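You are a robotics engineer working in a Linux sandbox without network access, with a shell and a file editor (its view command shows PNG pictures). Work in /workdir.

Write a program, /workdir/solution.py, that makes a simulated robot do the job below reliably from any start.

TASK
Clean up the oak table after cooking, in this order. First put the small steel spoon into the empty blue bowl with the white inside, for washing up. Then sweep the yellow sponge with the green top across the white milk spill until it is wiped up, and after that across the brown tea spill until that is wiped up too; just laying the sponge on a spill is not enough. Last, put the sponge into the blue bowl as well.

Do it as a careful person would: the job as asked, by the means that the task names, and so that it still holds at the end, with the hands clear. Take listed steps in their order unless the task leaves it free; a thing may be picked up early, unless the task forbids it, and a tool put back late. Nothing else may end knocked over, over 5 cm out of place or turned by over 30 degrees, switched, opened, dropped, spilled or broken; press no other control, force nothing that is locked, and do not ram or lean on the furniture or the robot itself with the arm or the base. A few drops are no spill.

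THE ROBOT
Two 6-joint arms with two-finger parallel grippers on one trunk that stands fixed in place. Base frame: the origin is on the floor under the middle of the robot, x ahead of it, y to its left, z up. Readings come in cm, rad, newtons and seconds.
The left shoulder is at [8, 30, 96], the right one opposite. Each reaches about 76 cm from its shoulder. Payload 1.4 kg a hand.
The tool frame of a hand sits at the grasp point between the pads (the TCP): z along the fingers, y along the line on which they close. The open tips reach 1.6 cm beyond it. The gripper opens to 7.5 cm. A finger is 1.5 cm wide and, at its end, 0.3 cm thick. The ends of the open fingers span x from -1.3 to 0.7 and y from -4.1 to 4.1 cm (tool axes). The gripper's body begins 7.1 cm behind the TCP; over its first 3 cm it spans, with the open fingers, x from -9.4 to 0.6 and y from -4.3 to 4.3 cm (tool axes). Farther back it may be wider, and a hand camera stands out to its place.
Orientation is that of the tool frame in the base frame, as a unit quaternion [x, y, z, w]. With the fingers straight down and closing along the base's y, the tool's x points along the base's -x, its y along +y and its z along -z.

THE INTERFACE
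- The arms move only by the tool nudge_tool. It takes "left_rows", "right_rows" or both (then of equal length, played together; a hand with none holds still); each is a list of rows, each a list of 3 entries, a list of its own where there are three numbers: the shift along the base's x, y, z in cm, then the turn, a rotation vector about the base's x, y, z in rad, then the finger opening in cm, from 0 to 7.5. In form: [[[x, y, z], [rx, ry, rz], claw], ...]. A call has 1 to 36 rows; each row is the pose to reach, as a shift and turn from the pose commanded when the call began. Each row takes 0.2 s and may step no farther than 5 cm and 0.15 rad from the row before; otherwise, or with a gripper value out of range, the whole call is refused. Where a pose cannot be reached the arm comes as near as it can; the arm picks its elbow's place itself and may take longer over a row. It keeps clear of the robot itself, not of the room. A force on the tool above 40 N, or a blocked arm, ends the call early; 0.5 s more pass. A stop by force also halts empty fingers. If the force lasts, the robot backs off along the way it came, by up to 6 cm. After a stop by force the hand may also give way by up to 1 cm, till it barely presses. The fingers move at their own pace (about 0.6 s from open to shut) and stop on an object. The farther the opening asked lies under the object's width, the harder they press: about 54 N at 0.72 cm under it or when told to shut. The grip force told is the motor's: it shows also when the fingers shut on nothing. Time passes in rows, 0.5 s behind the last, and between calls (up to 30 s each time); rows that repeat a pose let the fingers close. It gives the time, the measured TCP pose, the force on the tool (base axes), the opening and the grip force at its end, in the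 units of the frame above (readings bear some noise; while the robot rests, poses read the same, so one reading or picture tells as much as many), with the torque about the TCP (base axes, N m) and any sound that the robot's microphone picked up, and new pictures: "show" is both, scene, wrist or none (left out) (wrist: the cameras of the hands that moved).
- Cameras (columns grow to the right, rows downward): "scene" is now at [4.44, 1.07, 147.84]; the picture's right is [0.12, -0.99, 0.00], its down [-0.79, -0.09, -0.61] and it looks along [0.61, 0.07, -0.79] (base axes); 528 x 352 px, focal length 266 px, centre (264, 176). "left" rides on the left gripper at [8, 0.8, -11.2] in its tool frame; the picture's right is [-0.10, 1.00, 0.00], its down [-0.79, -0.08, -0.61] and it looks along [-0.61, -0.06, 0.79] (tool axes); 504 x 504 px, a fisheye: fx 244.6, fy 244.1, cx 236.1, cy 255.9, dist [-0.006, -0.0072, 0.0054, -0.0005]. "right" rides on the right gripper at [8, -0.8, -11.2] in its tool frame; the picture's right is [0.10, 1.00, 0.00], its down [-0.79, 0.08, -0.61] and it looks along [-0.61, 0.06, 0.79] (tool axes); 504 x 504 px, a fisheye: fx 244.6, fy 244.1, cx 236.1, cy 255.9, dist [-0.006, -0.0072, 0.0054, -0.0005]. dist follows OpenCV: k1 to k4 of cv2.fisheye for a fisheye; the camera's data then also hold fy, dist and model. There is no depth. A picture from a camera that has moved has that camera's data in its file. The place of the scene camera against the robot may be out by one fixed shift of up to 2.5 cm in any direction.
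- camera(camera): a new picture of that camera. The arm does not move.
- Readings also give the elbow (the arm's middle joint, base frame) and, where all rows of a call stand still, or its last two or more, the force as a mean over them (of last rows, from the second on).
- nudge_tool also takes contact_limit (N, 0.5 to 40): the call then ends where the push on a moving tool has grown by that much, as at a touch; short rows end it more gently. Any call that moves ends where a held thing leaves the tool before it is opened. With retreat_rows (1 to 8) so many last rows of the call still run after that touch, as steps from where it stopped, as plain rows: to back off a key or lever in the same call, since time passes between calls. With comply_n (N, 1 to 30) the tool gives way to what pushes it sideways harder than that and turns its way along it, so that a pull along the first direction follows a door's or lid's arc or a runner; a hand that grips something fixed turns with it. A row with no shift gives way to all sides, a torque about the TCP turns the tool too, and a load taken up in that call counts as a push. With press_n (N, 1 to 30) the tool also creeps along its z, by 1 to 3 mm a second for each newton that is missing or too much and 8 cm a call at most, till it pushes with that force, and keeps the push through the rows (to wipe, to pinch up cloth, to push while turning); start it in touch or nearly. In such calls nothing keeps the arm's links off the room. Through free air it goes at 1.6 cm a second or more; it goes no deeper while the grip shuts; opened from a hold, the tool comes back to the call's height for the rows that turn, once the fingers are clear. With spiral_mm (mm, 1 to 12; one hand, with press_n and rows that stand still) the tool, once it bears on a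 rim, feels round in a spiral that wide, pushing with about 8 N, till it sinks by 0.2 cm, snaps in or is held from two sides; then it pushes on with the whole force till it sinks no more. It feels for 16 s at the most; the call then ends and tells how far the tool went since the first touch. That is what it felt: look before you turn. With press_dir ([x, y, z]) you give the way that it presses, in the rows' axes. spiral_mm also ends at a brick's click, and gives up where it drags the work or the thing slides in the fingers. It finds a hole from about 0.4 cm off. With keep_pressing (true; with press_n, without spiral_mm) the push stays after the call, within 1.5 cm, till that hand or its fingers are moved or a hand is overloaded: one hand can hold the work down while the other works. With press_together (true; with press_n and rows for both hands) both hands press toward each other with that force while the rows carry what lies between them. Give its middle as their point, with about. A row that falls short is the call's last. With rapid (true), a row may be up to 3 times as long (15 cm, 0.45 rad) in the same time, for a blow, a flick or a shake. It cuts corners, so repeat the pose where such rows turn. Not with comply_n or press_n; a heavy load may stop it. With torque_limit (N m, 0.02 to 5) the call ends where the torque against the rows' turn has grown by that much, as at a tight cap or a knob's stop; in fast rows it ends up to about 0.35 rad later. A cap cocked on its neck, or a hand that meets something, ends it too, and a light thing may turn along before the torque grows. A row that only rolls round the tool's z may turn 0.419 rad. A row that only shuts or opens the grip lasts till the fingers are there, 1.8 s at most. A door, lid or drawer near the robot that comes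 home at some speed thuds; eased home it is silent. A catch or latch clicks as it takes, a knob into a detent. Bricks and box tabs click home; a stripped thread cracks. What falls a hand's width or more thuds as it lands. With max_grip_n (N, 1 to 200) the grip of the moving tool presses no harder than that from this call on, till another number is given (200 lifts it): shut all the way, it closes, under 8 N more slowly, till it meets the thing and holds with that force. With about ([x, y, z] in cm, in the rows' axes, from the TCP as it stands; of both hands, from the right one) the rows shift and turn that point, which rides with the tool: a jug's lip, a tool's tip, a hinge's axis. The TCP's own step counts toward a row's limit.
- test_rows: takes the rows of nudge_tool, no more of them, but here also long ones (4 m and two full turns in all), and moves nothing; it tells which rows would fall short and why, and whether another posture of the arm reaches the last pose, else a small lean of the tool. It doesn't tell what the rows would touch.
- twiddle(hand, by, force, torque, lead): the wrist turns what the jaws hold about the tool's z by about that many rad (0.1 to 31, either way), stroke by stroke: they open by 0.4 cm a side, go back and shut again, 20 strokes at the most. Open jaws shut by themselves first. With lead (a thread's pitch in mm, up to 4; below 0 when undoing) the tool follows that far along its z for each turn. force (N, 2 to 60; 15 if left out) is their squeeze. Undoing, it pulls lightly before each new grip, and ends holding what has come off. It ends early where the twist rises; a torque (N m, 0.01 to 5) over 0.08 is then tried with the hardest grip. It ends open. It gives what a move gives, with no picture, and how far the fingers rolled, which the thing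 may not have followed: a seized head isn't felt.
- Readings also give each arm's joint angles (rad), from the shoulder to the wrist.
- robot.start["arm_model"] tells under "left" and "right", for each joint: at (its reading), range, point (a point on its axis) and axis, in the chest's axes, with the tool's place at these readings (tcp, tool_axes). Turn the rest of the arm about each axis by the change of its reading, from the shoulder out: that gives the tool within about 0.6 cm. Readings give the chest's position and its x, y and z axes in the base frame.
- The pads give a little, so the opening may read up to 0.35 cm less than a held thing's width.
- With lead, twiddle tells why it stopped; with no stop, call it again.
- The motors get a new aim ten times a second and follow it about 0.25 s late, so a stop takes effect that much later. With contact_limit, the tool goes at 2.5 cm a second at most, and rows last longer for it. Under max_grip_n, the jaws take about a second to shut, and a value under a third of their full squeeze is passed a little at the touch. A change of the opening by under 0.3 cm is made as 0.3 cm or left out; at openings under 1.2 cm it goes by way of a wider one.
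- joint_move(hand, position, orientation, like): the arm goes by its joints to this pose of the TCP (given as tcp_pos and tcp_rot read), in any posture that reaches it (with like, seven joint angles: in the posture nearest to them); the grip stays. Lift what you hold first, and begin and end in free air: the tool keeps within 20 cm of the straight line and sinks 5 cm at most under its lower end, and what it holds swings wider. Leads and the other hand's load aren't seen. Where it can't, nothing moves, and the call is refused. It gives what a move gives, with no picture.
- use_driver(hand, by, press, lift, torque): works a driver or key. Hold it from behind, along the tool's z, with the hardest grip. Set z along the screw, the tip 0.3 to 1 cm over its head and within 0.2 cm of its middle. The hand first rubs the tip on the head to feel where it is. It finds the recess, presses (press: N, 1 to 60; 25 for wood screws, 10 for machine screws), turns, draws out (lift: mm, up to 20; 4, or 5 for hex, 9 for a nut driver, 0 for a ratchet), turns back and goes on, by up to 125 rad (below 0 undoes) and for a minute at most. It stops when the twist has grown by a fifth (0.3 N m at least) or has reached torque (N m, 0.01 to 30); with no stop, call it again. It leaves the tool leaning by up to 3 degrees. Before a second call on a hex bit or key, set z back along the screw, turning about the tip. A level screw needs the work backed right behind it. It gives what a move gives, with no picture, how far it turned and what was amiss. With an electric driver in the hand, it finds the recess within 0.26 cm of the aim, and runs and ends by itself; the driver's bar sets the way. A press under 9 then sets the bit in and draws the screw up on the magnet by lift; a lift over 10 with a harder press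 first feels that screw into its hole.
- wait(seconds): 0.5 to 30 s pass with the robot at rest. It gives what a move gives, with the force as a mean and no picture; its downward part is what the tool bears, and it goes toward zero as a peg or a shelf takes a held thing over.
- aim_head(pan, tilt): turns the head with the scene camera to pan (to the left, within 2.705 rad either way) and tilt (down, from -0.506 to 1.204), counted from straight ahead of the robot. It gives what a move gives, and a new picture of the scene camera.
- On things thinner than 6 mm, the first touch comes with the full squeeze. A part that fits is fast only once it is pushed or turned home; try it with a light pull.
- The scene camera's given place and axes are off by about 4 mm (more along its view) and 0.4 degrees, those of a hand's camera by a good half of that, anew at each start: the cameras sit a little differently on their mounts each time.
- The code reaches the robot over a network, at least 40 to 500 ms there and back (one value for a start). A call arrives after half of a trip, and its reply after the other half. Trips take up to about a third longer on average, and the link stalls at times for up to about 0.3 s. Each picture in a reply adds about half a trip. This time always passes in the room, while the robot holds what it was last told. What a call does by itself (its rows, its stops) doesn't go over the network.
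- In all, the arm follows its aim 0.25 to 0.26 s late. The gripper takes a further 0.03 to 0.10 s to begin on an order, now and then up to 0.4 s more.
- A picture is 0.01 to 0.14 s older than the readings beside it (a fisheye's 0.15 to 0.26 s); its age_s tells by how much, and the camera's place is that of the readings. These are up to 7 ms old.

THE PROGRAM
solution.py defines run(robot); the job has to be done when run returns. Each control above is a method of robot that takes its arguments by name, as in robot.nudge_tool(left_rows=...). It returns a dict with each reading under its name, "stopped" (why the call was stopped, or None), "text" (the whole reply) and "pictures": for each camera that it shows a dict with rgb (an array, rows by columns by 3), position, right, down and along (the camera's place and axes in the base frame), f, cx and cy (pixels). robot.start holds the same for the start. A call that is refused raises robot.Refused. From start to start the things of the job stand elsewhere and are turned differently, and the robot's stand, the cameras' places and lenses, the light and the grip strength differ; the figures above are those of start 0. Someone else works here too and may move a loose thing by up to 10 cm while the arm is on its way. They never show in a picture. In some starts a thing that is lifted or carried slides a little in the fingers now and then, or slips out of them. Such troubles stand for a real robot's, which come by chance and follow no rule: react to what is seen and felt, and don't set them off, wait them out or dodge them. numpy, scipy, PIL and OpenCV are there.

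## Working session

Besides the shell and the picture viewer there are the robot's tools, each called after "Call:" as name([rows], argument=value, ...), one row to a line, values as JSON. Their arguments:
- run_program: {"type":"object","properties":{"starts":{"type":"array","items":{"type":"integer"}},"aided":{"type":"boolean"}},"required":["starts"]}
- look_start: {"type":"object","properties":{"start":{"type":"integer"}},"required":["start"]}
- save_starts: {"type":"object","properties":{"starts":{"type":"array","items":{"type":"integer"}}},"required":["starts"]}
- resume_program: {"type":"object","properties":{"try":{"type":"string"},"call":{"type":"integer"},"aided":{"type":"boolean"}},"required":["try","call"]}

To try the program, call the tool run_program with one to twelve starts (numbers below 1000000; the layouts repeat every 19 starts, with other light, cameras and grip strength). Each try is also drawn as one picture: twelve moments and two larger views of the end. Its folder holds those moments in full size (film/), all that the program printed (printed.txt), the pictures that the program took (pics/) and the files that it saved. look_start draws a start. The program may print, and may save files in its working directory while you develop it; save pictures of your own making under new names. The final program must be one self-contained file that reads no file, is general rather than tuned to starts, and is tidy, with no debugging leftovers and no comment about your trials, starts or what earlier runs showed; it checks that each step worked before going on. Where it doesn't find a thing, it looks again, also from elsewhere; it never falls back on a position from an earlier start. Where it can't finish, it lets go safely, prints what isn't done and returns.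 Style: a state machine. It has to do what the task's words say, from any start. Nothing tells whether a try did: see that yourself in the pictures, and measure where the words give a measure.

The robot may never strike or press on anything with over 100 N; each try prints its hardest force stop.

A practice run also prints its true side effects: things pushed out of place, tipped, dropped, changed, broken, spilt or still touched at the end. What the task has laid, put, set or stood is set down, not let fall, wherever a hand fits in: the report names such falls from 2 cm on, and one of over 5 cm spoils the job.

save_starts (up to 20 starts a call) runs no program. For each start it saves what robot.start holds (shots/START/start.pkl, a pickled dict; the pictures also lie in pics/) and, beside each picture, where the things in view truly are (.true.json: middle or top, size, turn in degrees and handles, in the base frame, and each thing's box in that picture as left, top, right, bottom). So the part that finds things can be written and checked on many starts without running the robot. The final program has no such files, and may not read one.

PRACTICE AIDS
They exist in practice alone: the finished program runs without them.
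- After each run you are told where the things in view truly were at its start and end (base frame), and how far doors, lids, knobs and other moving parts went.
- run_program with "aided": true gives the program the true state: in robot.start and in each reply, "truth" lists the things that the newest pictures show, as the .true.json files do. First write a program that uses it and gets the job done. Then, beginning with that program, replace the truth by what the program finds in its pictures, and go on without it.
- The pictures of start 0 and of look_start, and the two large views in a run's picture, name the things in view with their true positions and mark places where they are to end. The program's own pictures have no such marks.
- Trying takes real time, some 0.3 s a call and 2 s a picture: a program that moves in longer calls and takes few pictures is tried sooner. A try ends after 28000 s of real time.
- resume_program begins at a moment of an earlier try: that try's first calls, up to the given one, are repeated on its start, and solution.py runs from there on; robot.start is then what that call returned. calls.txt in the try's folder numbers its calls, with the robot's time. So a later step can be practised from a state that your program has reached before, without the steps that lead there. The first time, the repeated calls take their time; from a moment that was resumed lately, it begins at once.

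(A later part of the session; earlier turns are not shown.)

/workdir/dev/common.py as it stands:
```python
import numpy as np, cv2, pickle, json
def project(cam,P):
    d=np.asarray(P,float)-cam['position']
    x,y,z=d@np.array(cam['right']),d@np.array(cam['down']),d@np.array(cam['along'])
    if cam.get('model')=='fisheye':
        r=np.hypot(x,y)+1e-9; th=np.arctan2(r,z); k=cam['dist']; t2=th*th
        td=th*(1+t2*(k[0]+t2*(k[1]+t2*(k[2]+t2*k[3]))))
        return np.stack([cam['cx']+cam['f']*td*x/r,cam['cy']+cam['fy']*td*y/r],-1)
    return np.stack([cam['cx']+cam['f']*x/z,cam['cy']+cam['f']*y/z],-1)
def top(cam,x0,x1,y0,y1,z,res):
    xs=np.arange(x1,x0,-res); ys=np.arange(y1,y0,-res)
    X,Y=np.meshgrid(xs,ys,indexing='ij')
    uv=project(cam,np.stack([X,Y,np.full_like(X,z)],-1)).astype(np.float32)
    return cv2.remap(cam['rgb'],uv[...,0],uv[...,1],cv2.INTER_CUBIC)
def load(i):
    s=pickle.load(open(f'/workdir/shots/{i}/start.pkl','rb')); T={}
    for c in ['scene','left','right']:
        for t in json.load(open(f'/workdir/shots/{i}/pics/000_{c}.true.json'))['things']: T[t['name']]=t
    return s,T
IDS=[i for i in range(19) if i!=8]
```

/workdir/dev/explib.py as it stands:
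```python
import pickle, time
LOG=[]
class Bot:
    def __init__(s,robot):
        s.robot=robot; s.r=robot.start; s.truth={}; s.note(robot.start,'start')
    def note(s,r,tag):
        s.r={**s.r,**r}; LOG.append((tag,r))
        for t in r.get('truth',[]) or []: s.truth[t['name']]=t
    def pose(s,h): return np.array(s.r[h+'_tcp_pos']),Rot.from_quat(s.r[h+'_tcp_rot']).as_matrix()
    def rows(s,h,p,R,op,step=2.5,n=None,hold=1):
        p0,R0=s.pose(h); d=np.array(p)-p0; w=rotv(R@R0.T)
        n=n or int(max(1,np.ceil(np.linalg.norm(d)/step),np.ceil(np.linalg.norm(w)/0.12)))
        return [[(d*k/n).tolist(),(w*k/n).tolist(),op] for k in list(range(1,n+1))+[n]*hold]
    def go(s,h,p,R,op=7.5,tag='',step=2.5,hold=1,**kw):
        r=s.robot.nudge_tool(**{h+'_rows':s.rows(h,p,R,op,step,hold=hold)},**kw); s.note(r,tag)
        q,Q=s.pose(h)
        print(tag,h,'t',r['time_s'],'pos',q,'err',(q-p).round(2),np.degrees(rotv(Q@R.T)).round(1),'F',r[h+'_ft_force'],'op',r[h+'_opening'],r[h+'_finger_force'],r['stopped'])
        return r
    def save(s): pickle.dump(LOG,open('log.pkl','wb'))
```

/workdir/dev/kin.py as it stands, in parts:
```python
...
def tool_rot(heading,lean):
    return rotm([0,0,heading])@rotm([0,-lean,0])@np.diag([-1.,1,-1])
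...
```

Call:
run_program(starts=[4], aided=true)

```text
start 4: the program ran to its end; ended at 62 s after 35 calls; force stops 0; side effects: sponge was laid on the spill, not wiped over it; picture: runs/004_start4/film.png
truly, at the start (base frame, cm): steel spice spoon middle [38.1, -3.8, 85.6], turned -100.0 degrees; cereal bowl middle [51.9, -22.2, 88.4], turned -80.0 degrees; sponge middle [43.1, 15.6, 86.6]; salt cup middle [65.6, 45.2, 86.8], turned -90.0 degrees; red chilli powder cup middle [69.0, 38.3, 86.8], turned -90.0 degrees; round steel masala box middle [71.1, 44.3, 86.7], turned -90.0 degrees; turmeric cup middle [69.8, 51.1, 86.8], turned -90.0 degrees; coriander powder cup middle [75.7, 39.6, 86.8], turned -90.0 degrees; wooden tikki presser middle [68.0, -43.5, 90.8], turned -90.0 degrees; dry mango powder cup middle [75.6, 47.0, 86.8], turned -90.0 degrees; long dried red chilli middle [73.9, -21.5, 85.5], turned -90.0 degrees
truly, at the end (base frame, cm): steel spice spoon middle [38.1, -3.8, 85.6], turned -100.0 degrees; cereal bowl middle [51.9, -22.2, 88.4], turned -80.0 degrees; sponge middle [43.4, 14.2, 86.6]; red chilli powder cup middle [69.0, 38.3, 86.8], turned -90.0 degrees; salt cup middle [65.6, 45.2, 86.8], turned -90.0 degrees; wooden tikki presser middle [68.0, -43.5, 90.8], turned -90.0 degrees; boiled round knobbed arbi middle [82.5, 9.2, 88.4]; leaf-shaped steel bowl middle [83.0, 9.8, 87.6], turned -90.0 degrees; round steel masala box middle [71.1, 44.3, 86.7], turned -90.0 degrees; coriander powder cup middle [75.7, 39.6, 86.8], turned -90.0 degrees; boiled pear-shaped arbi middle [84.1, 6.8, 86.7]; boiled long tapered arbi middle [84.6, 11.0, 86.5]; boiled oval cream arbi middle [85.3, 13.4, 87.1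]; long dried red chilli middle [73.9, -21.5, 85.5], turned -90.0 degrees
43.6, 14.9, 86.6] 88.2
lift left t 32.0 pos [42.06 16.4  94.  ] err [-0.14  0.07 -0.96] [0.5 0.8 0.2] F [0.1, 0.0, -3.0] op 7.48 0.0 None
sponge left t 34.0 pos [43.53 14.95 98.8 ] err [-0.07  0.05  0.8 ] [-0.7 -0.9 -0.3] F [-5.4, 2.5, -4.2] op 7.48 0.1 None
sponge left t 35.6 pos [43.71 14.83 93.38] err [ 0.11 -0.07  0.38] [-0.   0.1  0.1] F [-2.3, 1.0, -0.3] op 7.48 0.0 None
sponge left t 37.1 pos [43.76 14.76 90.03] err [ 0.16 -0.14  0.03] [ 0.  -0.2  0.1] F [1.3, 0.6, 1.8] op 7.48 0.1 None
sponge left t 38.5 pos [43.52 14.85 87.57] err [-0.08 -0.05 -0.03] [-0.2 -0.3  0.1] F [0.2, 1.2, 1.5] op 7.48 0.0 None
touch 7.5 40.6 [43.47, 14.86, 86.36] [-0.9, 1.1, 4.5] [0.08, 0.7, 3.99] op 7.48 0.0 None [43.6, 14.9, 86.6] 88.2
touch 7.5 42.6 [43.47, 14.86, 86.35] [-0.4, 1.0, 6.0] [0.44, 1.04, 5.97] op 7.48 0.0 None [43.6, 14.9, 86.6] 88.2
grip 5.5 44.4 [43.32, 14.61, 86.28] [0.0, 0.5, 6.1] [-0.11, -0.26, 5.52] op 5.59 4.8 None [43.1, 14.2, 86.6] 88.2
grip 5 46.1 [43.24, 14.49, 86.36] [-0.6, -0.9, 0.7] [-2.38, 0.18, 4.6] op 4.89 6.0 stopped in row 2 (left hand): the held thing left the tool; the commanded pose is now the measured one [43.1, 14.2, 86.6] 88.2
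grip 4.5 47.3 [43.28, 14.49, 86.36] [-0.2, -1.1, 0.1] [-0.28, -0.36, 1.16] op 4.43 7.0 stopped in row 2 (left hand): the held thing left the tool; the commanded pose is now the measured one [43.1, 14.2, 86.6] 88.3
grip 4 49.1 [43.29, 14.46, 86.41] [0.3, -0.2, 0.7] [0.67, -0.05, 0.62] op 4.13 7.9 stopped in row 2 (left hand): the held thing left the tool; the commanded pose is now the measured one [43.1, 14.1, 86.7] 88.3
grip 3.3 50.7 [43.29, 14.41, 86.42] [-1.4, 0.3, 1.0] [-0.05, 0.03, 0.61] op 3.48 11.3 stopped in row 3 (left hand): the held thing left the tool; the commanded pose is now the measured one [43.2, 14.1, 86.7] 88.3
grip 4.3 52.4 [43.3, 14.44, 86.43] [-0.1, -0.1, 0.4] [-0.02, 0.0, 0.34] op 4.43 7.4 None [43.2, 14.1, 86.7] 88.3
lift left t 54.0 pos [43.13 14.58 92.63] err [-0.17  0.14 -0.8 ] [ 0.4  1.  -0.1] F [-0.8, 0.6, -3.4] op 4.43 6.9 None
down left t 55.6 pos [43.58 14.39 89.37] err [ 0.28 -0.05  1.44] [-0.5 -1.7  0. ] F [0.3, 0.7, 3.1] op 4.43 7.4 None
press 4.3 58.0 [43.45, 14.44, 86.93] [0.4, 0.7, 2.1] [0.54, 0.4, 3.05] op 4.43 7.7 None [43.3, 14.2, 87.0] 88.8
open 7.5 59.9 [43.42, 14.46, 86.79] [-1.3, 1.8, 1.6] [-0.55, 0.37, 1.26] op 7.51 0.2 None [43.4, 14.2, 86.6] 88.2
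lift left t 61.6 pos [43.1  14.59 94.29] err [-0.2   0.15 -1.14] [ 0.6  1.1 -0.1] F [-0.4, 1.2, -2.2] op 7.51 0.0 None
```

```bash
cd /workdir; cat runs/004_start4/printed.txt; python3 - <<'E'
import pickle,cv2,numpy as np
L=pickle.load(open('runs/004_start4/log.pkl','rb')); t=[]
for tag,r in L[1:]:
    if 'left' in r.get('pictures',{}):
        im=r['pictures']['left']['rgb'][60:340,100:380].copy(); cv2.putText(im,f"{tag} {r['left_opening']} {r['left_tcp_pos'][2]}",(3,15),0,0.5,(255,255,0)); t.append(im)
while len(t)%6: t.append(t[0]*0)
cv2.imwrite('/tmp/a.png',np.vstack([np.hstack(t[k:k+6]) for k in range(0,len(t),6)])[...,::-1])
E
```

```text
up left t 1.9 pos [ 39.46  30.29 100.59] err [-0.14 -0.03 -0.23] [0. 0. 0.] F [-3.1, 0.3, -1.2] op 7.51 0.1 None
sponge left t 4.7 pos [42.25 16.78 98.  ] err [0.28 0.19 0.  ] [0.1 0.6 0.6] F [2.1, 1.1, 0.0] op 7.51 0.1 None
sponge left t 6.3 pos [41.96 16.58 93.45] err [-0.01 -0.01  0.45] [-0.1 -0.9 -0.1] F [0.5, -0.1, 2.0] op 7.51 0.1 None
sponge left t 7.8 pos [41.92 16.52 90.16] err [-0.05 -0.07  0.16] [ 0.  -0.3 -0.3] F [-0.2, 0.5, 2.0] op 7.51 0.0 None
sponge left t 9.4 pos [41.91 16.58 87.61] err [-0.06 -0.01  0.01] [ 0.1  0.1 -0.1] F [-0.9, -0.2, 2.2] op 7.51 0.0 None
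touch 7.5 11.5 [41.9, 16.56, 85.89] [0.6, -0.1, 1.8] [0.17, 0.14, 3.41] op 7.51 0.1 None [43.1, 15.6, 86.6] 88.2
touch 7.5 13.5 [41.95, 16.53, 85.82] [-1.2, 1.2, 6.1] [-1.56, 1.73, 5.97] op 7.48 0.2 None [43.1, 15.6, 86.6] 88.2
grip 5.5 15.3 [41.95, 16.38, 85.78] [-1.3, 0.6, 4.0] [-0.73, 0.62, 4.27] op 5.59 4.3 None [43.0, 15.2, 86.6] 88.2
grip 5 17.0 [41.99, 16.34, 85.8] [0.4, 0.6, 0.7] [-3.29, 1.27, 4.32] op 4.89 6.4 stopped in row 2 (left hand): the held thing left the tool; the commanded pose is now the measured one [43.0, 15.1, 86.6] 88.2
grip 4.5 18.5 [41.99, 16.35, 85.8] [0.4, -0.2, 0.2] [-0.11, 0.06, 0.41] op 4.46 7.9 stopped in row 2 (left hand): the held thing left the tool; the commanded pose is now the measured one [43.0, 15.1, 86.6] 88.3
grip 4 20.0 [42.06, 16.34, 85.87] [-1.1, -0.1, 0.1] [-0.13, 0.24, 0.67] op 4.02 9.0 None [43.0, 15.1, 86.7] 88.3
grip 3.3 21.2 [42.16, 16.33, 85.93] [1.4, -0.4, 1.0] [1.18, -0.33, 0.28] op 3.24 12.4 stopped in row 2 (left hand): the held thing left the tool; the commanded pose is now the measured one [43.1, 15.1, 86.7] 88.3
grip 4.3 22.8 [42.2, 16.33, 85.96] [-0.4, 0.4, 0.3] [-0.28, -0.01, 0.38] op 4.4 7.9 None [43.2, 15.1, 86.7] 88.3
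lift left t 24.6 pos [41.85 16.49 92.1 ] err [-0.35  0.16 -0.86] [-0.   0.8 -0.1] F [-1.0, 1.0, -3.3] op 4.4 7.7 None
down left t 26.1 pos [42.41 16.12 88.59] err [ 0.21 -0.21  1.13] [ 0.1 -0.5 -0.4] F [-0.1, 1.0, 1.1] op 4.4 7.2 None
press 4.3 28.5 [42.57, 16.09, 86.3] [1.5, 0.3, 2.6] [0.33, 0.44, 3.69] op 4.4 7.6 None [43.6, 14.9, 86.9] 88.7
open 7.5 30.2 [42.44, 16.1, 86.11] [1.3, 1.1, 1.7] [1.06, 0.05, 1.61] op 7.48 0.0 None [43.6, 14.9, 86.6] 88.2
lift left t 32.0 pos [42.06 16.4  94.  ] err [-0.14  0.07 -0.96] [0.5 0.8 0.2] F [0.1, 0.0, -3.0] op 7.48 0.0 None
sponge left t 34.0 pos [43.53 14.95 98.8 ] err [-0.07  0.05  0.8 ] [-0.7 -0.9 -0.3] F [-5.4, 2.5, -4.2] op 7.48 0.1 None
sponge left t 35.6 pos [43.71 14.83 93.38] err [ 0.11 -0.07  0.38] [-0.   0.1  0.1] F [-2.3, 1.0, -0.3] op 7.48 0.0 None
sponge left t 37.1 pos [43.76 14.76 90.03] err [ 0.16 -0.14  0.03] [ 0.  -0.2  0.1] F [1.3, 0.6, 1.8] op 7.48 0.1 None
sponge left t 38.5 pos [43.52 14.85 87.57] err [-0.08 -0.05 -0.03] [-0.2 -0.3  0.1] F [0.2, 1.2, 1.5] op 7.48 0.0 None
touch 7.5 40.6 [43.47, 14.86, 86.36] [-0.9, 1.1, 4.5] [0.08, 0.7, 3.99] op 7.48 0.0 None [43.6, 14.9, 86.6] 88.2
touch 7.5 42.6 [43.47, 14.86, 86.35] [-0.4, 1.0, 6.0] [0.44, 1.04, 5.97] op 7.48 0.0 None [43.6, 14.9, 86.6] 88.2
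grip 5.5 44.4 [43.32, 14.61, 86.28] [0.0, 0.5, 6.1] [-0.11, -0.26, 5.52] op 5.59 4.8 None [43.1, 14.2, 86.6] 88.2
grip 5 46.1 [43.24, 14.49, 86.36] [-0.6, -0.9, 0.7] [-2.38, 0.18, 4.6] op 4.89 6.0 stopped in row 2 (left hand): the held thing left the tool; the commanded pose is now the measured one [43.1, 14.2, 86.6] 88.2
grip 4.5 47.3 [43.28, 14.49, 86.36] [-0.2, -1.1, 0.1] [-0.28, -0.36, 1.16] op 4.43 7.0 stopped in row 2 (left hand): the held thing left the tool; the commanded pose is now the measured one [43.1, 14.2, 86.6] 88.3
grip 4 49.1 [43.29, 14.46, 86.41] [0.3, -0.2, 0.7] [0.67, -0.05, 0.62] op 4.13 7.9 stopped in row 2 (left hand): the held thing left the tool; the commanded pose is now the measured one [43.1, 14.1, 86.7] 88.3
grip 3.3 50.7 [43.29, 14.41, 86.42] [-1.4, 0.3, 1.0] [-0.05, 0.03, 0.61] op 3.48 11.3 stopped in row 3 (left hand): the held thing left the tool; the commanded pose is now the measured one [43.2, 14.1, 86.7] 88.3
grip 4.3 52.4 [43.3, 14.44, 86.43] [-0.1, -0.1, 0.4] [-0.02, 0.0, 0.34] op 4.43 7.4 None [43.2, 14.1, 86.7] 88.3
lift left t 54.0 pos [43.13 14.58 92.63] err [-0.17  0.14 -0.8 ] [ 0.4  1.  -0.1] F [-0.8, 0.6, -3.4] op 4.43 6.9 None
down left t 55.6 pos [43.58 14.39 89.37] err [ 0.28 -0.05  1.44] [-0.5 -1.7  0. ] F [0.3, 0.7, 3.1] op 4.43 7.4 None
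press 4.3 58.0 [43.45, 14.44, 86.93] [0.4, 0.7, 2.1] [0.54, 0.4, 3.05] op 4.43 7.7 None [43.3, 14.2, 87.0] 88.8
open 7.5 59.9 [43.42, 14.46, 86.79] [-1.3, 1.8, 1.6] [-0.55, 0.37, 1.26] op 7.51 0.2 None [43.4, 14.2, 86.6] 88.2
lift left t 61.6 pos [43.1  14.59 94.29] err [-0.2   0.15 -1.14] [ 0.6  1.1 -0.1] F [-0.4, 1.2, -2.2] op 7.51 0.0 None
```

View /tmp/a.png

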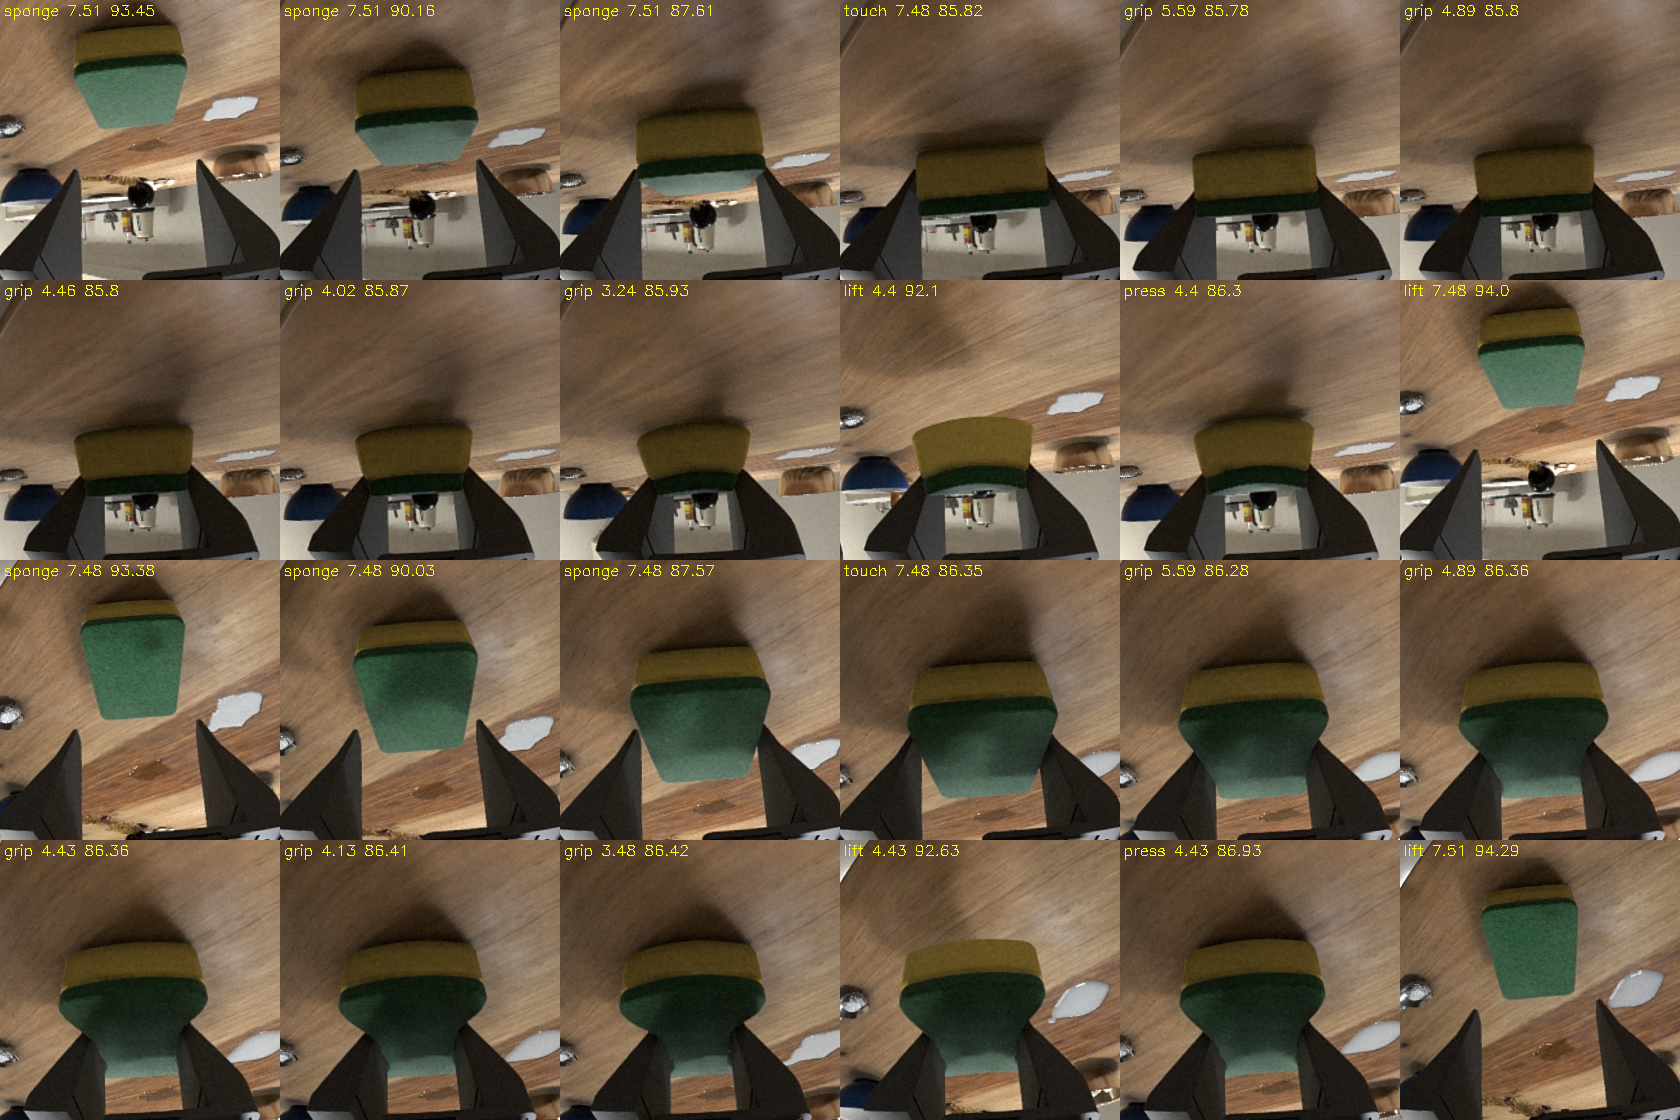

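```bash
cd /workdir/dev; cat > t5.py <<'E'
from common import *
tiles=[]
for i in [2,5,7,16,18,12]:
    s,T=load(i); cam=s['pictures']['scene']
    res=0.25
    im=top(cam,25,90,-50,45,85,res).astype(np.float32)
    l=np.log(cv2.GaussianBlur(im,(0,0),1)+5)
    a=l[...,0]-l[...,1]; b=l[...,1]-l[...,2]
    f=lambda x,lo,hi: cv2.applyColorMap(np.clip((x-lo)/(hi-lo)*255,0,255).astype(np.uint8),cv2.COLORMAP_TURBO)[...,::-1]
    tiles.append(np.hstack([im.astype(np.uint8),f(a,-.1,.7),f(b,-.1,1),f(b-a,-.3,.5)]))
cv2.imwrite('/tmp/a.png',np.vstack(tiles)[...,::-1])
E
python3 t5.py
```

```text
(no output)
```

View /tmp/a.png

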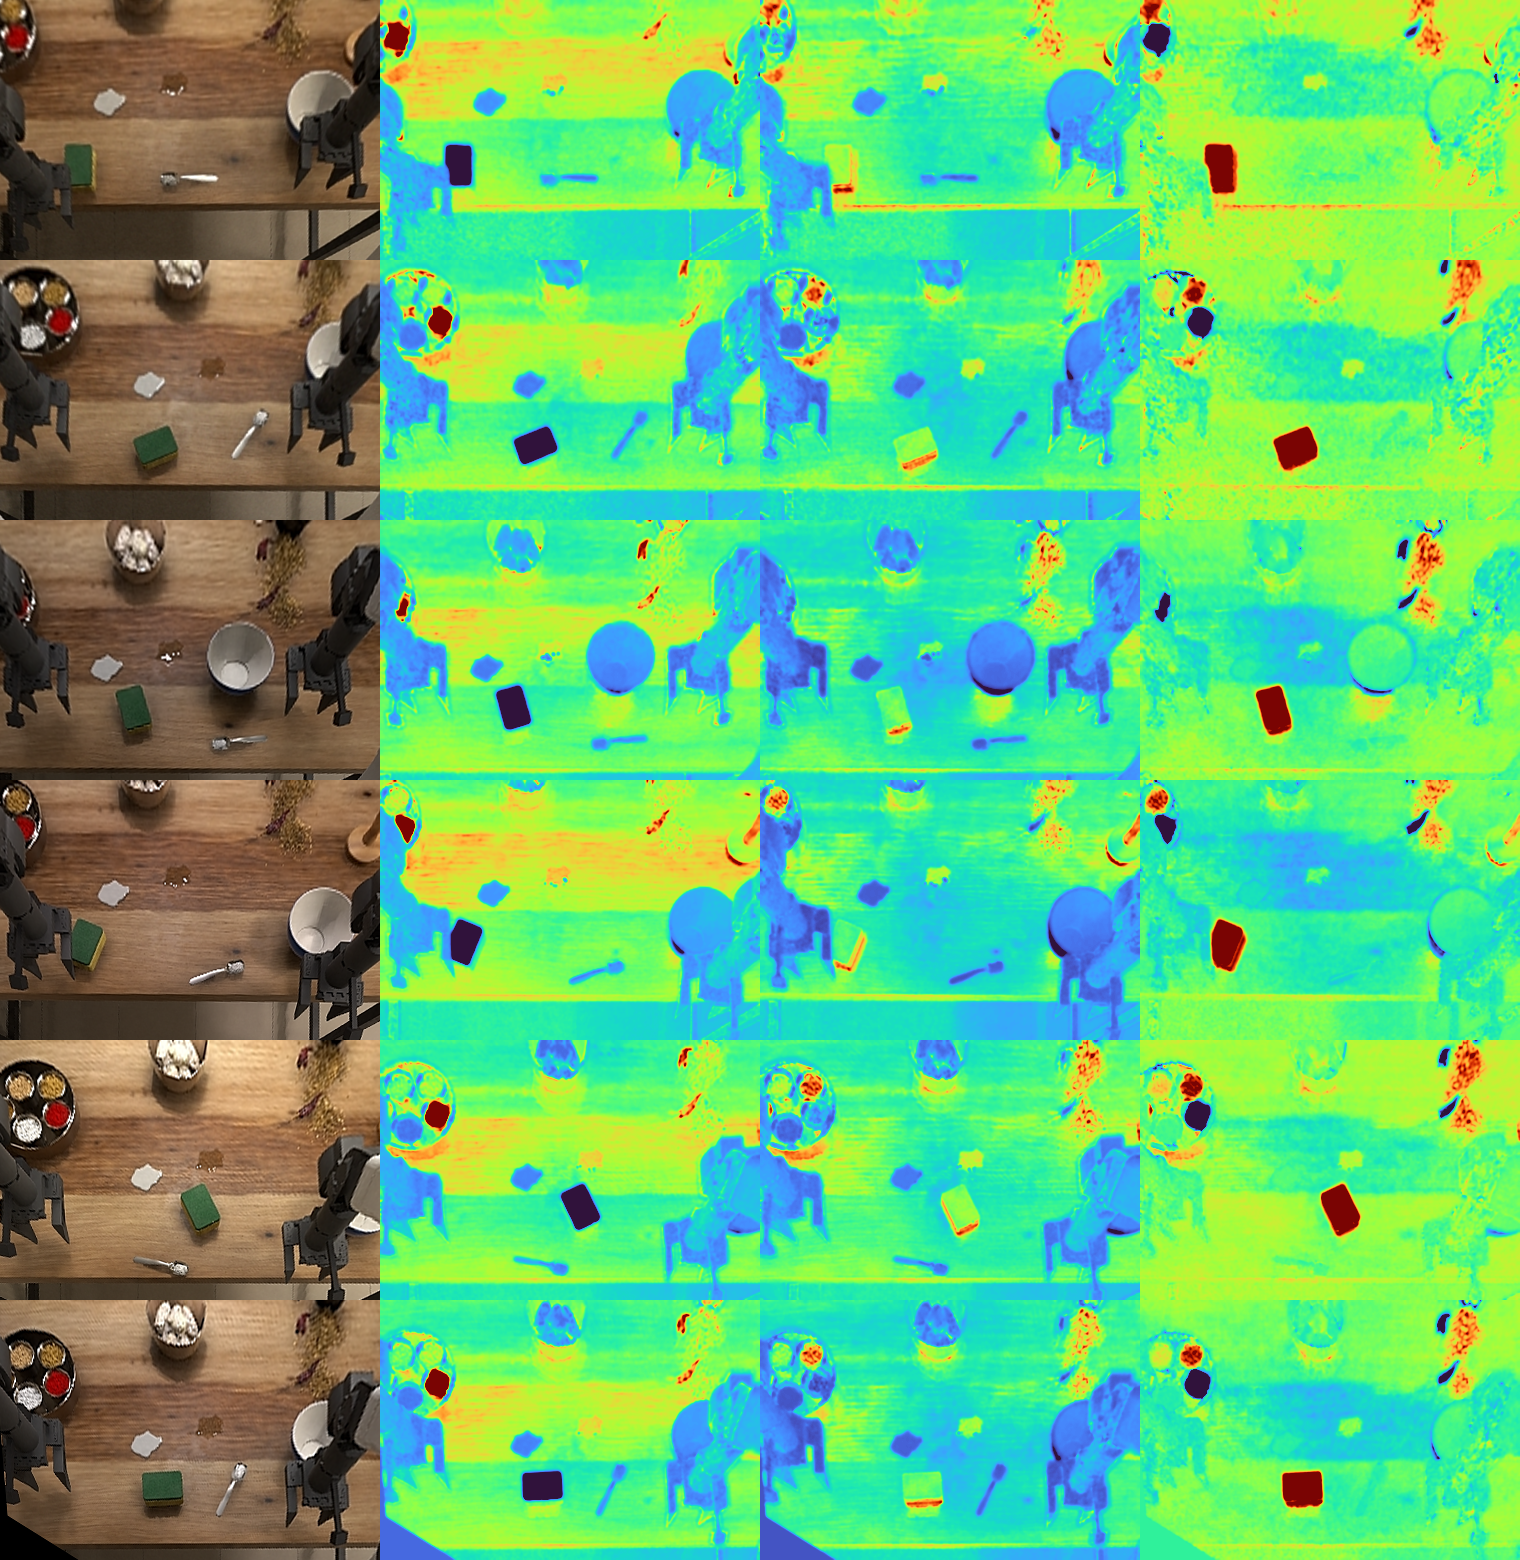

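```bash
cd /workdir/dev; cat > exp4.py <<'E'
def run(robot):
    b=Bot(robot); T=b.truth; h='right'
    def still(op,n,tag,**kw):
        r=robot.nudge_tool(right_rows=[[[0,0,0],[0,0,0],op]]*n,**kw); b.note(r,tag)
        print(tag,op,r['time_s'],r['right_tcp_pos'],r['right_ft_force'],'op',r['right_opening'],r['right_finger_force'],r['stopped'],[l for l in r['text'].split('\n') if 'sound' in l or 'heard' in l])
    def say(n): print('   ',{k:v for k,v in T[n].items() if k!='box'})
    def near(yaw,p): az=np.arctan2(p[1]+30,p[0]-6); return az+(yaw-az+np.pi/2)%np.pi-np.pi/2
    U=lambda a: np.array([np.cos(a),np.sin(a),0]); Z=np.array([0,0,1.])
    try:
        for hh,sg in(('left',1),('right',-1)):
            p,R=b.pose(hh); b.go(hh,p+[0,0,12],R,tag='up')
        b.go('left',[28,45,103],tool_rot(0.5,0.3),tag='park')
        b.note(robot.aim_head(pan=0,tilt=0.95),'scene')
        B=np.array(T['cereal bowl']['centre']); B[2]=85
        slope=np.radians(30 if B[0]<55 else 14); lean=np.radians(35)
        sp=T['steel spice spoon']; yaw=np.radians(sp['yaw']); hp=np.array(sp['centre'])+2.3*U(yaw); hd=near(yaw,hp); R=tool_rot(hd,lean)
        for z in (99,93,90,87.8): b.go(h,[hp[0],hp[1],z],R,op=7.5 if z>90 else 3.5,tag='spoon',show='wrist' if z==93 else 'none')
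        still(3.5,8,'touch',press_n=3,press_dir=[0,0,-1],show='wrist'); say('steel spice spoon')
        still(0,6,'grip',show='wrist'); say('steel spice spoon')
        p,_=b.pose(h); b.go(h,p+[0,0,6],R,op=0,tag='lift',show='wrist'); say('steel spice spoon')
        b.go(h,[p[0],p[1],99],R,op=0,tag='lift')
        hd=np.arctan2(B[1]+30,B[0]-6)-0.7; R=tool_rot(hd,lean-slope)
        tip=(-2.2,2.4) if slope>.4 else (-4.8,4.6)
        r=tip[0]+9.3*np.cos(slope)-0.7*np.sin(slope); z=tip[1]+9.3*np.sin(slope)+0.7*np.cos(slope)
        P=B-r*U(hd)+z*Z
        for dz in(7,4,2,0): b.go(h,P+dz*Z,R,op=0,tag='place',show='both' if dz in(7,0) else 'none'); say('steel spice spoon')
        still(2.5,5,'open',show='both'); say('steel spice spoon')
        b.go(h,P+8*Z,R,op=2.5,tag='lift',show='wrist'); say('steel spice spoon')
        g=T['sponge']; c=np.array(g['centre']); k=np.array(g['corners'])[:,:2]
        e=max([k[1]-k[0],k[2]-k[1]],key=np.linalg.norm); yaw=near(np.arctan2(e[1],e[0]),c); lean=np.radians(30); R=tool_rot(yaw,lean); c=c-1*U(yaw)
        for z in (100,94,91,87.6): b.go(h,[c[0],c[1],z],R,tag='sponge',show='both' if z in(100,94) else 'none')
        still(7.5,7,'touch',press_n=3,press_dir=[0,0,-1]); still(4.2,5,'grip')
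        p,_=b.pose(h); b.go(h,[p[0],p[1],99],R,op=4.2,tag='lift',show='wrist')
        hd+=np.pi/2 if slope>.4 else 0.5; R=tool_rot(hd,lean); P=B-1*U(hd)+(1.5+4.3)*Z
        for dz in(8,4,2,0): b.go(h,P+dz*Z,R,op=4.2,tag='place',show='both' if dz in(8,0) else 'none'); say('sponge')
        still(6.8,5,'open',show='both'); say('sponge')
        b.go(h,P+10*Z,R,op=6.8,tag='lift',show='wrist'); say('sponge'); say('steel spice spoon')
        b.go('right',[28,-45,103],tool_rot(-0.5,0.3),tag='park',show='scene')
    finally: b.save()
E
cat kin.py explib.py exp4.py > ../solution.py
```

```text
(no output)
```

Call:
run_program(starts=[12,5], aided=true)

```text
start 12: the program ran to its end; ended at 59 s after 32 calls; force stops 0; side effects: sponge was laid on the spill, not wiped over it; picture: runs/005_start12/film.png
truly, at the start (base frame, cm): steel spice spoon middle [40.0, -13.1, 85.6], turned 153.0 degrees; cereal bowl middle [48.2, -33.6, 88.4], turned -63.0 degrees; sponge middle [39.6, 3.4, 86.6]; salt cup middle [60.6, 35.2, 86.8], turned -90.0 degrees; red chilli powder cup middle [64.0, 28.3, 86.8], turned -90.0 degrees; round steel masala box middle [66.1, 34.3, 86.7], turned -90.0 degrees; turmeric cup middle [64.8, 41.1, 86.8], turned -90.0 degrees; coriander powder cup middle [70.7, 29.6, 86.8], turned -90.0 degrees; dry mango powder cup middle [70.6, 37.0, 86.8], turned -90.0 degrees; long dried red chilli middle [68.9, -31.5, 85.5], turned -90.0 degrees; wooden tikki presser middle [63.0, -53.5, 90.8], turned -90.0 degrees; hob's higher key middle [75.0, 52.5, 90.8], slid to -0.0 (shut 0.0, open 0.2)
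truly, at the end (base frame, cm): steel spice spoon middle [44.9, -30.0, 90.2], turned 134.0 degrees; cereal bowl middle [48.2, -33.6, 88.4], turned -63.0 degrees; sponge middle [48.6, -34.0, 89.9]; wooden tikki presser middle [63.0, -53.5, 90.8], turned -90.0 degrees; salt cup middle [60.6, 35.2, 86.8], turned -90.0 degrees; turmeric cup middle [64.8, 41.1, 86.8], turned -90.0 degrees; red chilli powder cup middle [64.0, 28.3, 86.8], turned -90.0 degrees; round steel masala box middle [66.1, 34.3, 86.7], turned -90.0 degrees
truly, parts that move: hob's higher key slides from 0 (shut) to 2 (open) mm: -0 at the start, -0 to -0 on the way, -0 at the end
4] op 7.47 0.1 None
sponge right t 38.3 pos [39.65  2.59 91.15] err [0.01 0.19 0.15] [0.3 0.  0.2] F [3.3, 3.5, 1.3] op 7.47 0.0 None
sponge right t 39.5 pos [39.71  2.57 88.54] err [0.07 0.17 0.94] [ 0.9 -0.9  0.1] F [0.3, -0.7, 1.2] op 7.47 0.1 None
touch 7.5 41.5 [39.63, 2.53, 86.94] [0.3, -0.4, 4.6] op 7.47 0.6 None []
grip 4.2 43.3 [39.53, 2.67, 86.89] [-0.4, -1.3, 3.1] op 4.33 8.3 None []
lift right t 45.1 pos [39.51  2.49 97.79] err [-0.02 -0.18 -1.21] [-0.3  0.6  0.2] F [-2.6, -1.9, -0.6] op 4.3 7.1 None
place right t 49.2 pos [ 47.33 -34.23  98.94] err [-0.16  0.08  0.14] [-0.5 -0.2 -0.1] F [-3.7, 2.0, -3.2] op 4.3 7.7 None
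    {'name': 'sponge', 'centre': [47.9, -33.7, 98.8], 'corners': [[53.1, -32.8, 97.5], [48.7, -28.4, 97.6], [42.7, -34.5, 97.6], [47.2, -39.0, 97.4]], 'top_z': 100.5}
place right t 50.5 pos [ 47.59 -34.41  95.12] err [ 0.1  -0.1   0.32] [ 0.1 -0.1  0.2] F [1.1, 0.5, 1.0] op 4.3 7.1 None
    {'name': 'sponge', 'centre': [48.2, -33.9, 95.0], 'corners': [[53.4, -32.9, 93.7], [48.9, -28.5, 93.8], [43.0, -34.7, 93.8], [47.4, -39.1, 93.6]], 'top_z': 96.8}
place right t 51.5 pos [ 47.57 -34.31  92.73] err [ 0.08 -0.   -0.07] [-0.  -0.2  0.3] F [0.9, -0.6, 2.1] op 4.3 7.3 None
    {'name': 'sponge', 'centre': [48.2, -33.9, 92.6], 'corners': [[53.4, -33.0, 91.3], [48.9, -28.5, 91.4], [43.0, -34.7, 91.4], [47.2, -39.1, 93.8]], 'top_z': 94.4}
place right t 52.5 pos [ 47.52 -34.35  90.84] err [ 0.03 -0.04  0.04] [ 0.1 -0.1  0.2] F [0.4, 0.1, 1.1] op 4.3 6.8 None
    {'name': 'sponge', 'centre': [48.1, -33.9, 90.7], 'corners': [[53.3, -32.9, 89.5], [48.8, -28.5, 89.5], [42.9, -34.7, 89.6], [47.2, -39.1, 91.9]], 'top_z': 92.5}
open 6.8 54.4 [47.85, -34.39, 90.91] [0.8, -0.6, 1.7] op 6.83 0.5 None []
    {'name': 'sponge', 'centre': [48.5, -33.9, 89.9], 'corners': [[54.0, -32.9, 90.4], [49.3, -28.4, 89.8], [43.1, -34.8, 89.4], [47.7, -39.4, 90.1]], 'top_z': 92.5}
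lift right t 56.1 pos [ 47.01 -34.15  99.97] err [-0.48  0.16 -0.83] [ 0.4  1.6 -0.1] F [-0.9, 0.1, -2.0] op 6.83 0.8 None
    {'name': 'sponge', 'centre': [47.6, -33.7, 98.9], 'corners': [[53.1, -32.7, 99.1], [48.4, -28.2, 98.6], [42.2, -34.6, 98.6], [46.8, -39.2, 99.1]], 'top_z': 101.4}
    {'name': 'steel spice spoon', 'centre': [44.9, -30.0, 90.2], 'size': [14.0, 3.3, 1.3], 'yaw': 134.0, 'tilt': 38, 'foot_top_z': [85.3, 95.0], 'handles': [[43.6, -28.6, 91.8]]}
park right t 59.2 pos [ 28.55 -45.12 103.29] err [ 0.55 -0.12  0.29] [-0.2 -0.   0.8] F [2.1, -1.6, 1.9] op 7.5 0.0 None

start 5: the program ran to its end; ended at 60 s after 32 calls; force stops 0; side effects: sponge was laid on the spill, not wiped over it; picture: runs/005_start5/film.png
truly, at the start (base frame, cm): steel spice spoon middle [44.3, -17.2, 85.6], turned 145.0 degrees; cereal bowl middle [58.0, -35.8, 88.4], turned -55.0 degrees; sponge middle [40.1, 5.9, 86.6]; salt cup middle [65.6, 35.2, 86.8], turned -90.0 degrees; red chilli powder cup middle [69.0, 28.3, 86.8], turned -90.0 degrees; round steel masala box middle [71.1, 34.3, 86.7], turned -90.0 degrees; turmeric cup middle [69.8, 41.1, 86.8], turned -90.0 degrees; long dried red chilli middle [73.9, -31.5, 85.5], turned -90.0 degrees; coriander powder cup middle [75.7, 29.6, 86.8], turned -90.0 degrees; dry mango powder cup middle [75.6, 37.0, 86.8], turned -90.0 degrees; wooden tikki presser middle [68.0, -53.5, 90.8], turned -90.0 degrees
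truly, at the end (base frame, cm): steel spice spoon middle [55.9, -34.1, 89.5], turned 134.0 degrees; cereal bowl middle [58.0, -35.8, 88.4], turned -56.0 degrees; sponge middle [39.6, 5.6, 88.3]; salt cup middle [65.6, 35.2, 86.8], turned -90.0 degrees; wooden tikki presser middle [68.0, -53.5, 90.8], turned -90.0 degrees
9 -0.5  -0.04] [-0.2  0.6  0.1] F [-10.2, -7.8, -4.5] op 7.51 0.0 None
sponge right t 37.8 pos [40.84  5.43 91.85] err [0.36 0.46 0.85] [ 1.  -1.   0.4] F [0.7, 0.3, 1.2] op 7.51 0.0 None
sponge right t 39.0 pos [40.09  5.12 87.96] err [-0.39  0.15  0.36] [0.6 0.6 0.1] F [-1.7, -1.2, 2.6] op 7.51 0.0 None
touch 7.5 40.9 [40.15, 5.23, 86.93] [0.8, -0.5, 2.0] op 7.51 0.0 None []
grip 4.2 42.7 [40.17, 5.16, 86.78] [-2.0, -1.7, 0.5] op 4.19 0.0 None []
lift right t 44.3 pos [40.02  4.96 97.37] err [-0.15 -0.2  -1.63] [-0.7  1.   0.1] F [8.3, 4.8, 2.6] op 4.19 0.1 None
place right t 49.0 pos [ 57.02 -35.32  99.55] err [-0.03  0.17  0.75] [-1.1 -0.1  0.4] F [-7.2, 1.4, -2.4] op 4.19 0.1 None
    {'name': 'sponge', 'centre': [39.6, 5.6, 88.3], 'corners': [[42.6, 1.7, 86.3], [39.7, 10.5, 86.4], [36.7, 9.6, 90.2], [39.6, 0.7, 90.1]], 'top_z': 91.5}
place right t 50.3 pos [ 57.18 -35.53  94.97] err [ 0.13 -0.04  0.17] [-0.5  0.4 -0.2] F [-8.5, 0.8, -2.5] op 4.19 0.1 None
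    {'name': 'sponge', 'centre': [39.6, 5.6, 88.3], 'corners': [[42.6, 1.7, 86.3], [39.7, 10.5, 86.4], [36.7, 9.6, 90.2], [39.6, 0.7, 90.1]], 'top_z': 91.5}
place right t 51.3 pos [ 57.07 -35.59  92.61] err [ 0.02 -0.1  -0.19] [ 0.1  0.3 -0.1] F [-3.2, 1.5, -0.1] op 4.19 0.0 None
    {'name': 'sponge', 'centre': [39.6, 5.6, 88.3], 'corners': [[42.6, 1.7, 86.3], [39.7, 10.5, 86.4], [36.7, 9.6, 90.2], [39.6, 0.7, 90.1]], 'top_z': 91.5}
place right t 52.3 pos [ 56.94 -35.46  90.6 ] err [-0.11  0.03 -0.2 ] [ 0.1 -0.2 -0. ] F [1.1, -1.0, 0.4] op 4.19 0.0 None
    {'name': 'sponge', 'centre': [39.6, 5.6, 88.3], 'corners': [[42.6, 1.7, 86.3], [39.7, 10.5, 86.4], [36.7, 9.6, 90.2], [39.6, 0.7, 90.1]], 'top_z': 91.5}
open 6.8 54.2 [56.94, -35.41, 90.59] [0.5, 0.7, 1.1] op 6.8 0.1 None []
    {'name': 'sponge', 'centre': [39.6, 5.6, 88.3], 'corners': [[42.6, 1.7, 86.3], [39.7, 10.5, 86.4], [36.7, 9.6, 90.2], [39.6, 0.7, 90.1]], 'top_z': 91.5}
lift right t 56.1 pos [ 57.13 -35.39 101.49] err [0.08 0.1  0.69] [ 0.  -1.3  0.1] F [-0.5, -0.8, 0.2] op 6.8 0.0 None
    {'name': 'sponge', 'centre': [39.6, 5.6, 88.3], 'corners': [[42.6, 1.7, 86.3], [39.7, 10.5, 86.4], [36.7, 9.6, 90.2], [39.6, 0.7, 90.1]], 'top_z': 91.5}
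    {'name': 'steel spice spoon', 'centre': [55.9, -34.1, 89.5], 'size': [14.0, 3.3, 1.3], 'yaw': 134.0, 'tilt': 32, 'foot_top_z': [85.3, 93.7], 'handles': [[54.5, -32.6, 90.9]]}
park right t 59.5 pos [ 28.29 -45.25 102.13] err [ 0.29 -0.25 -0.87] [-0.2  1.1 -0.7] F [3.1, -1.0, 1.9] op 7.51 0.1 None
```

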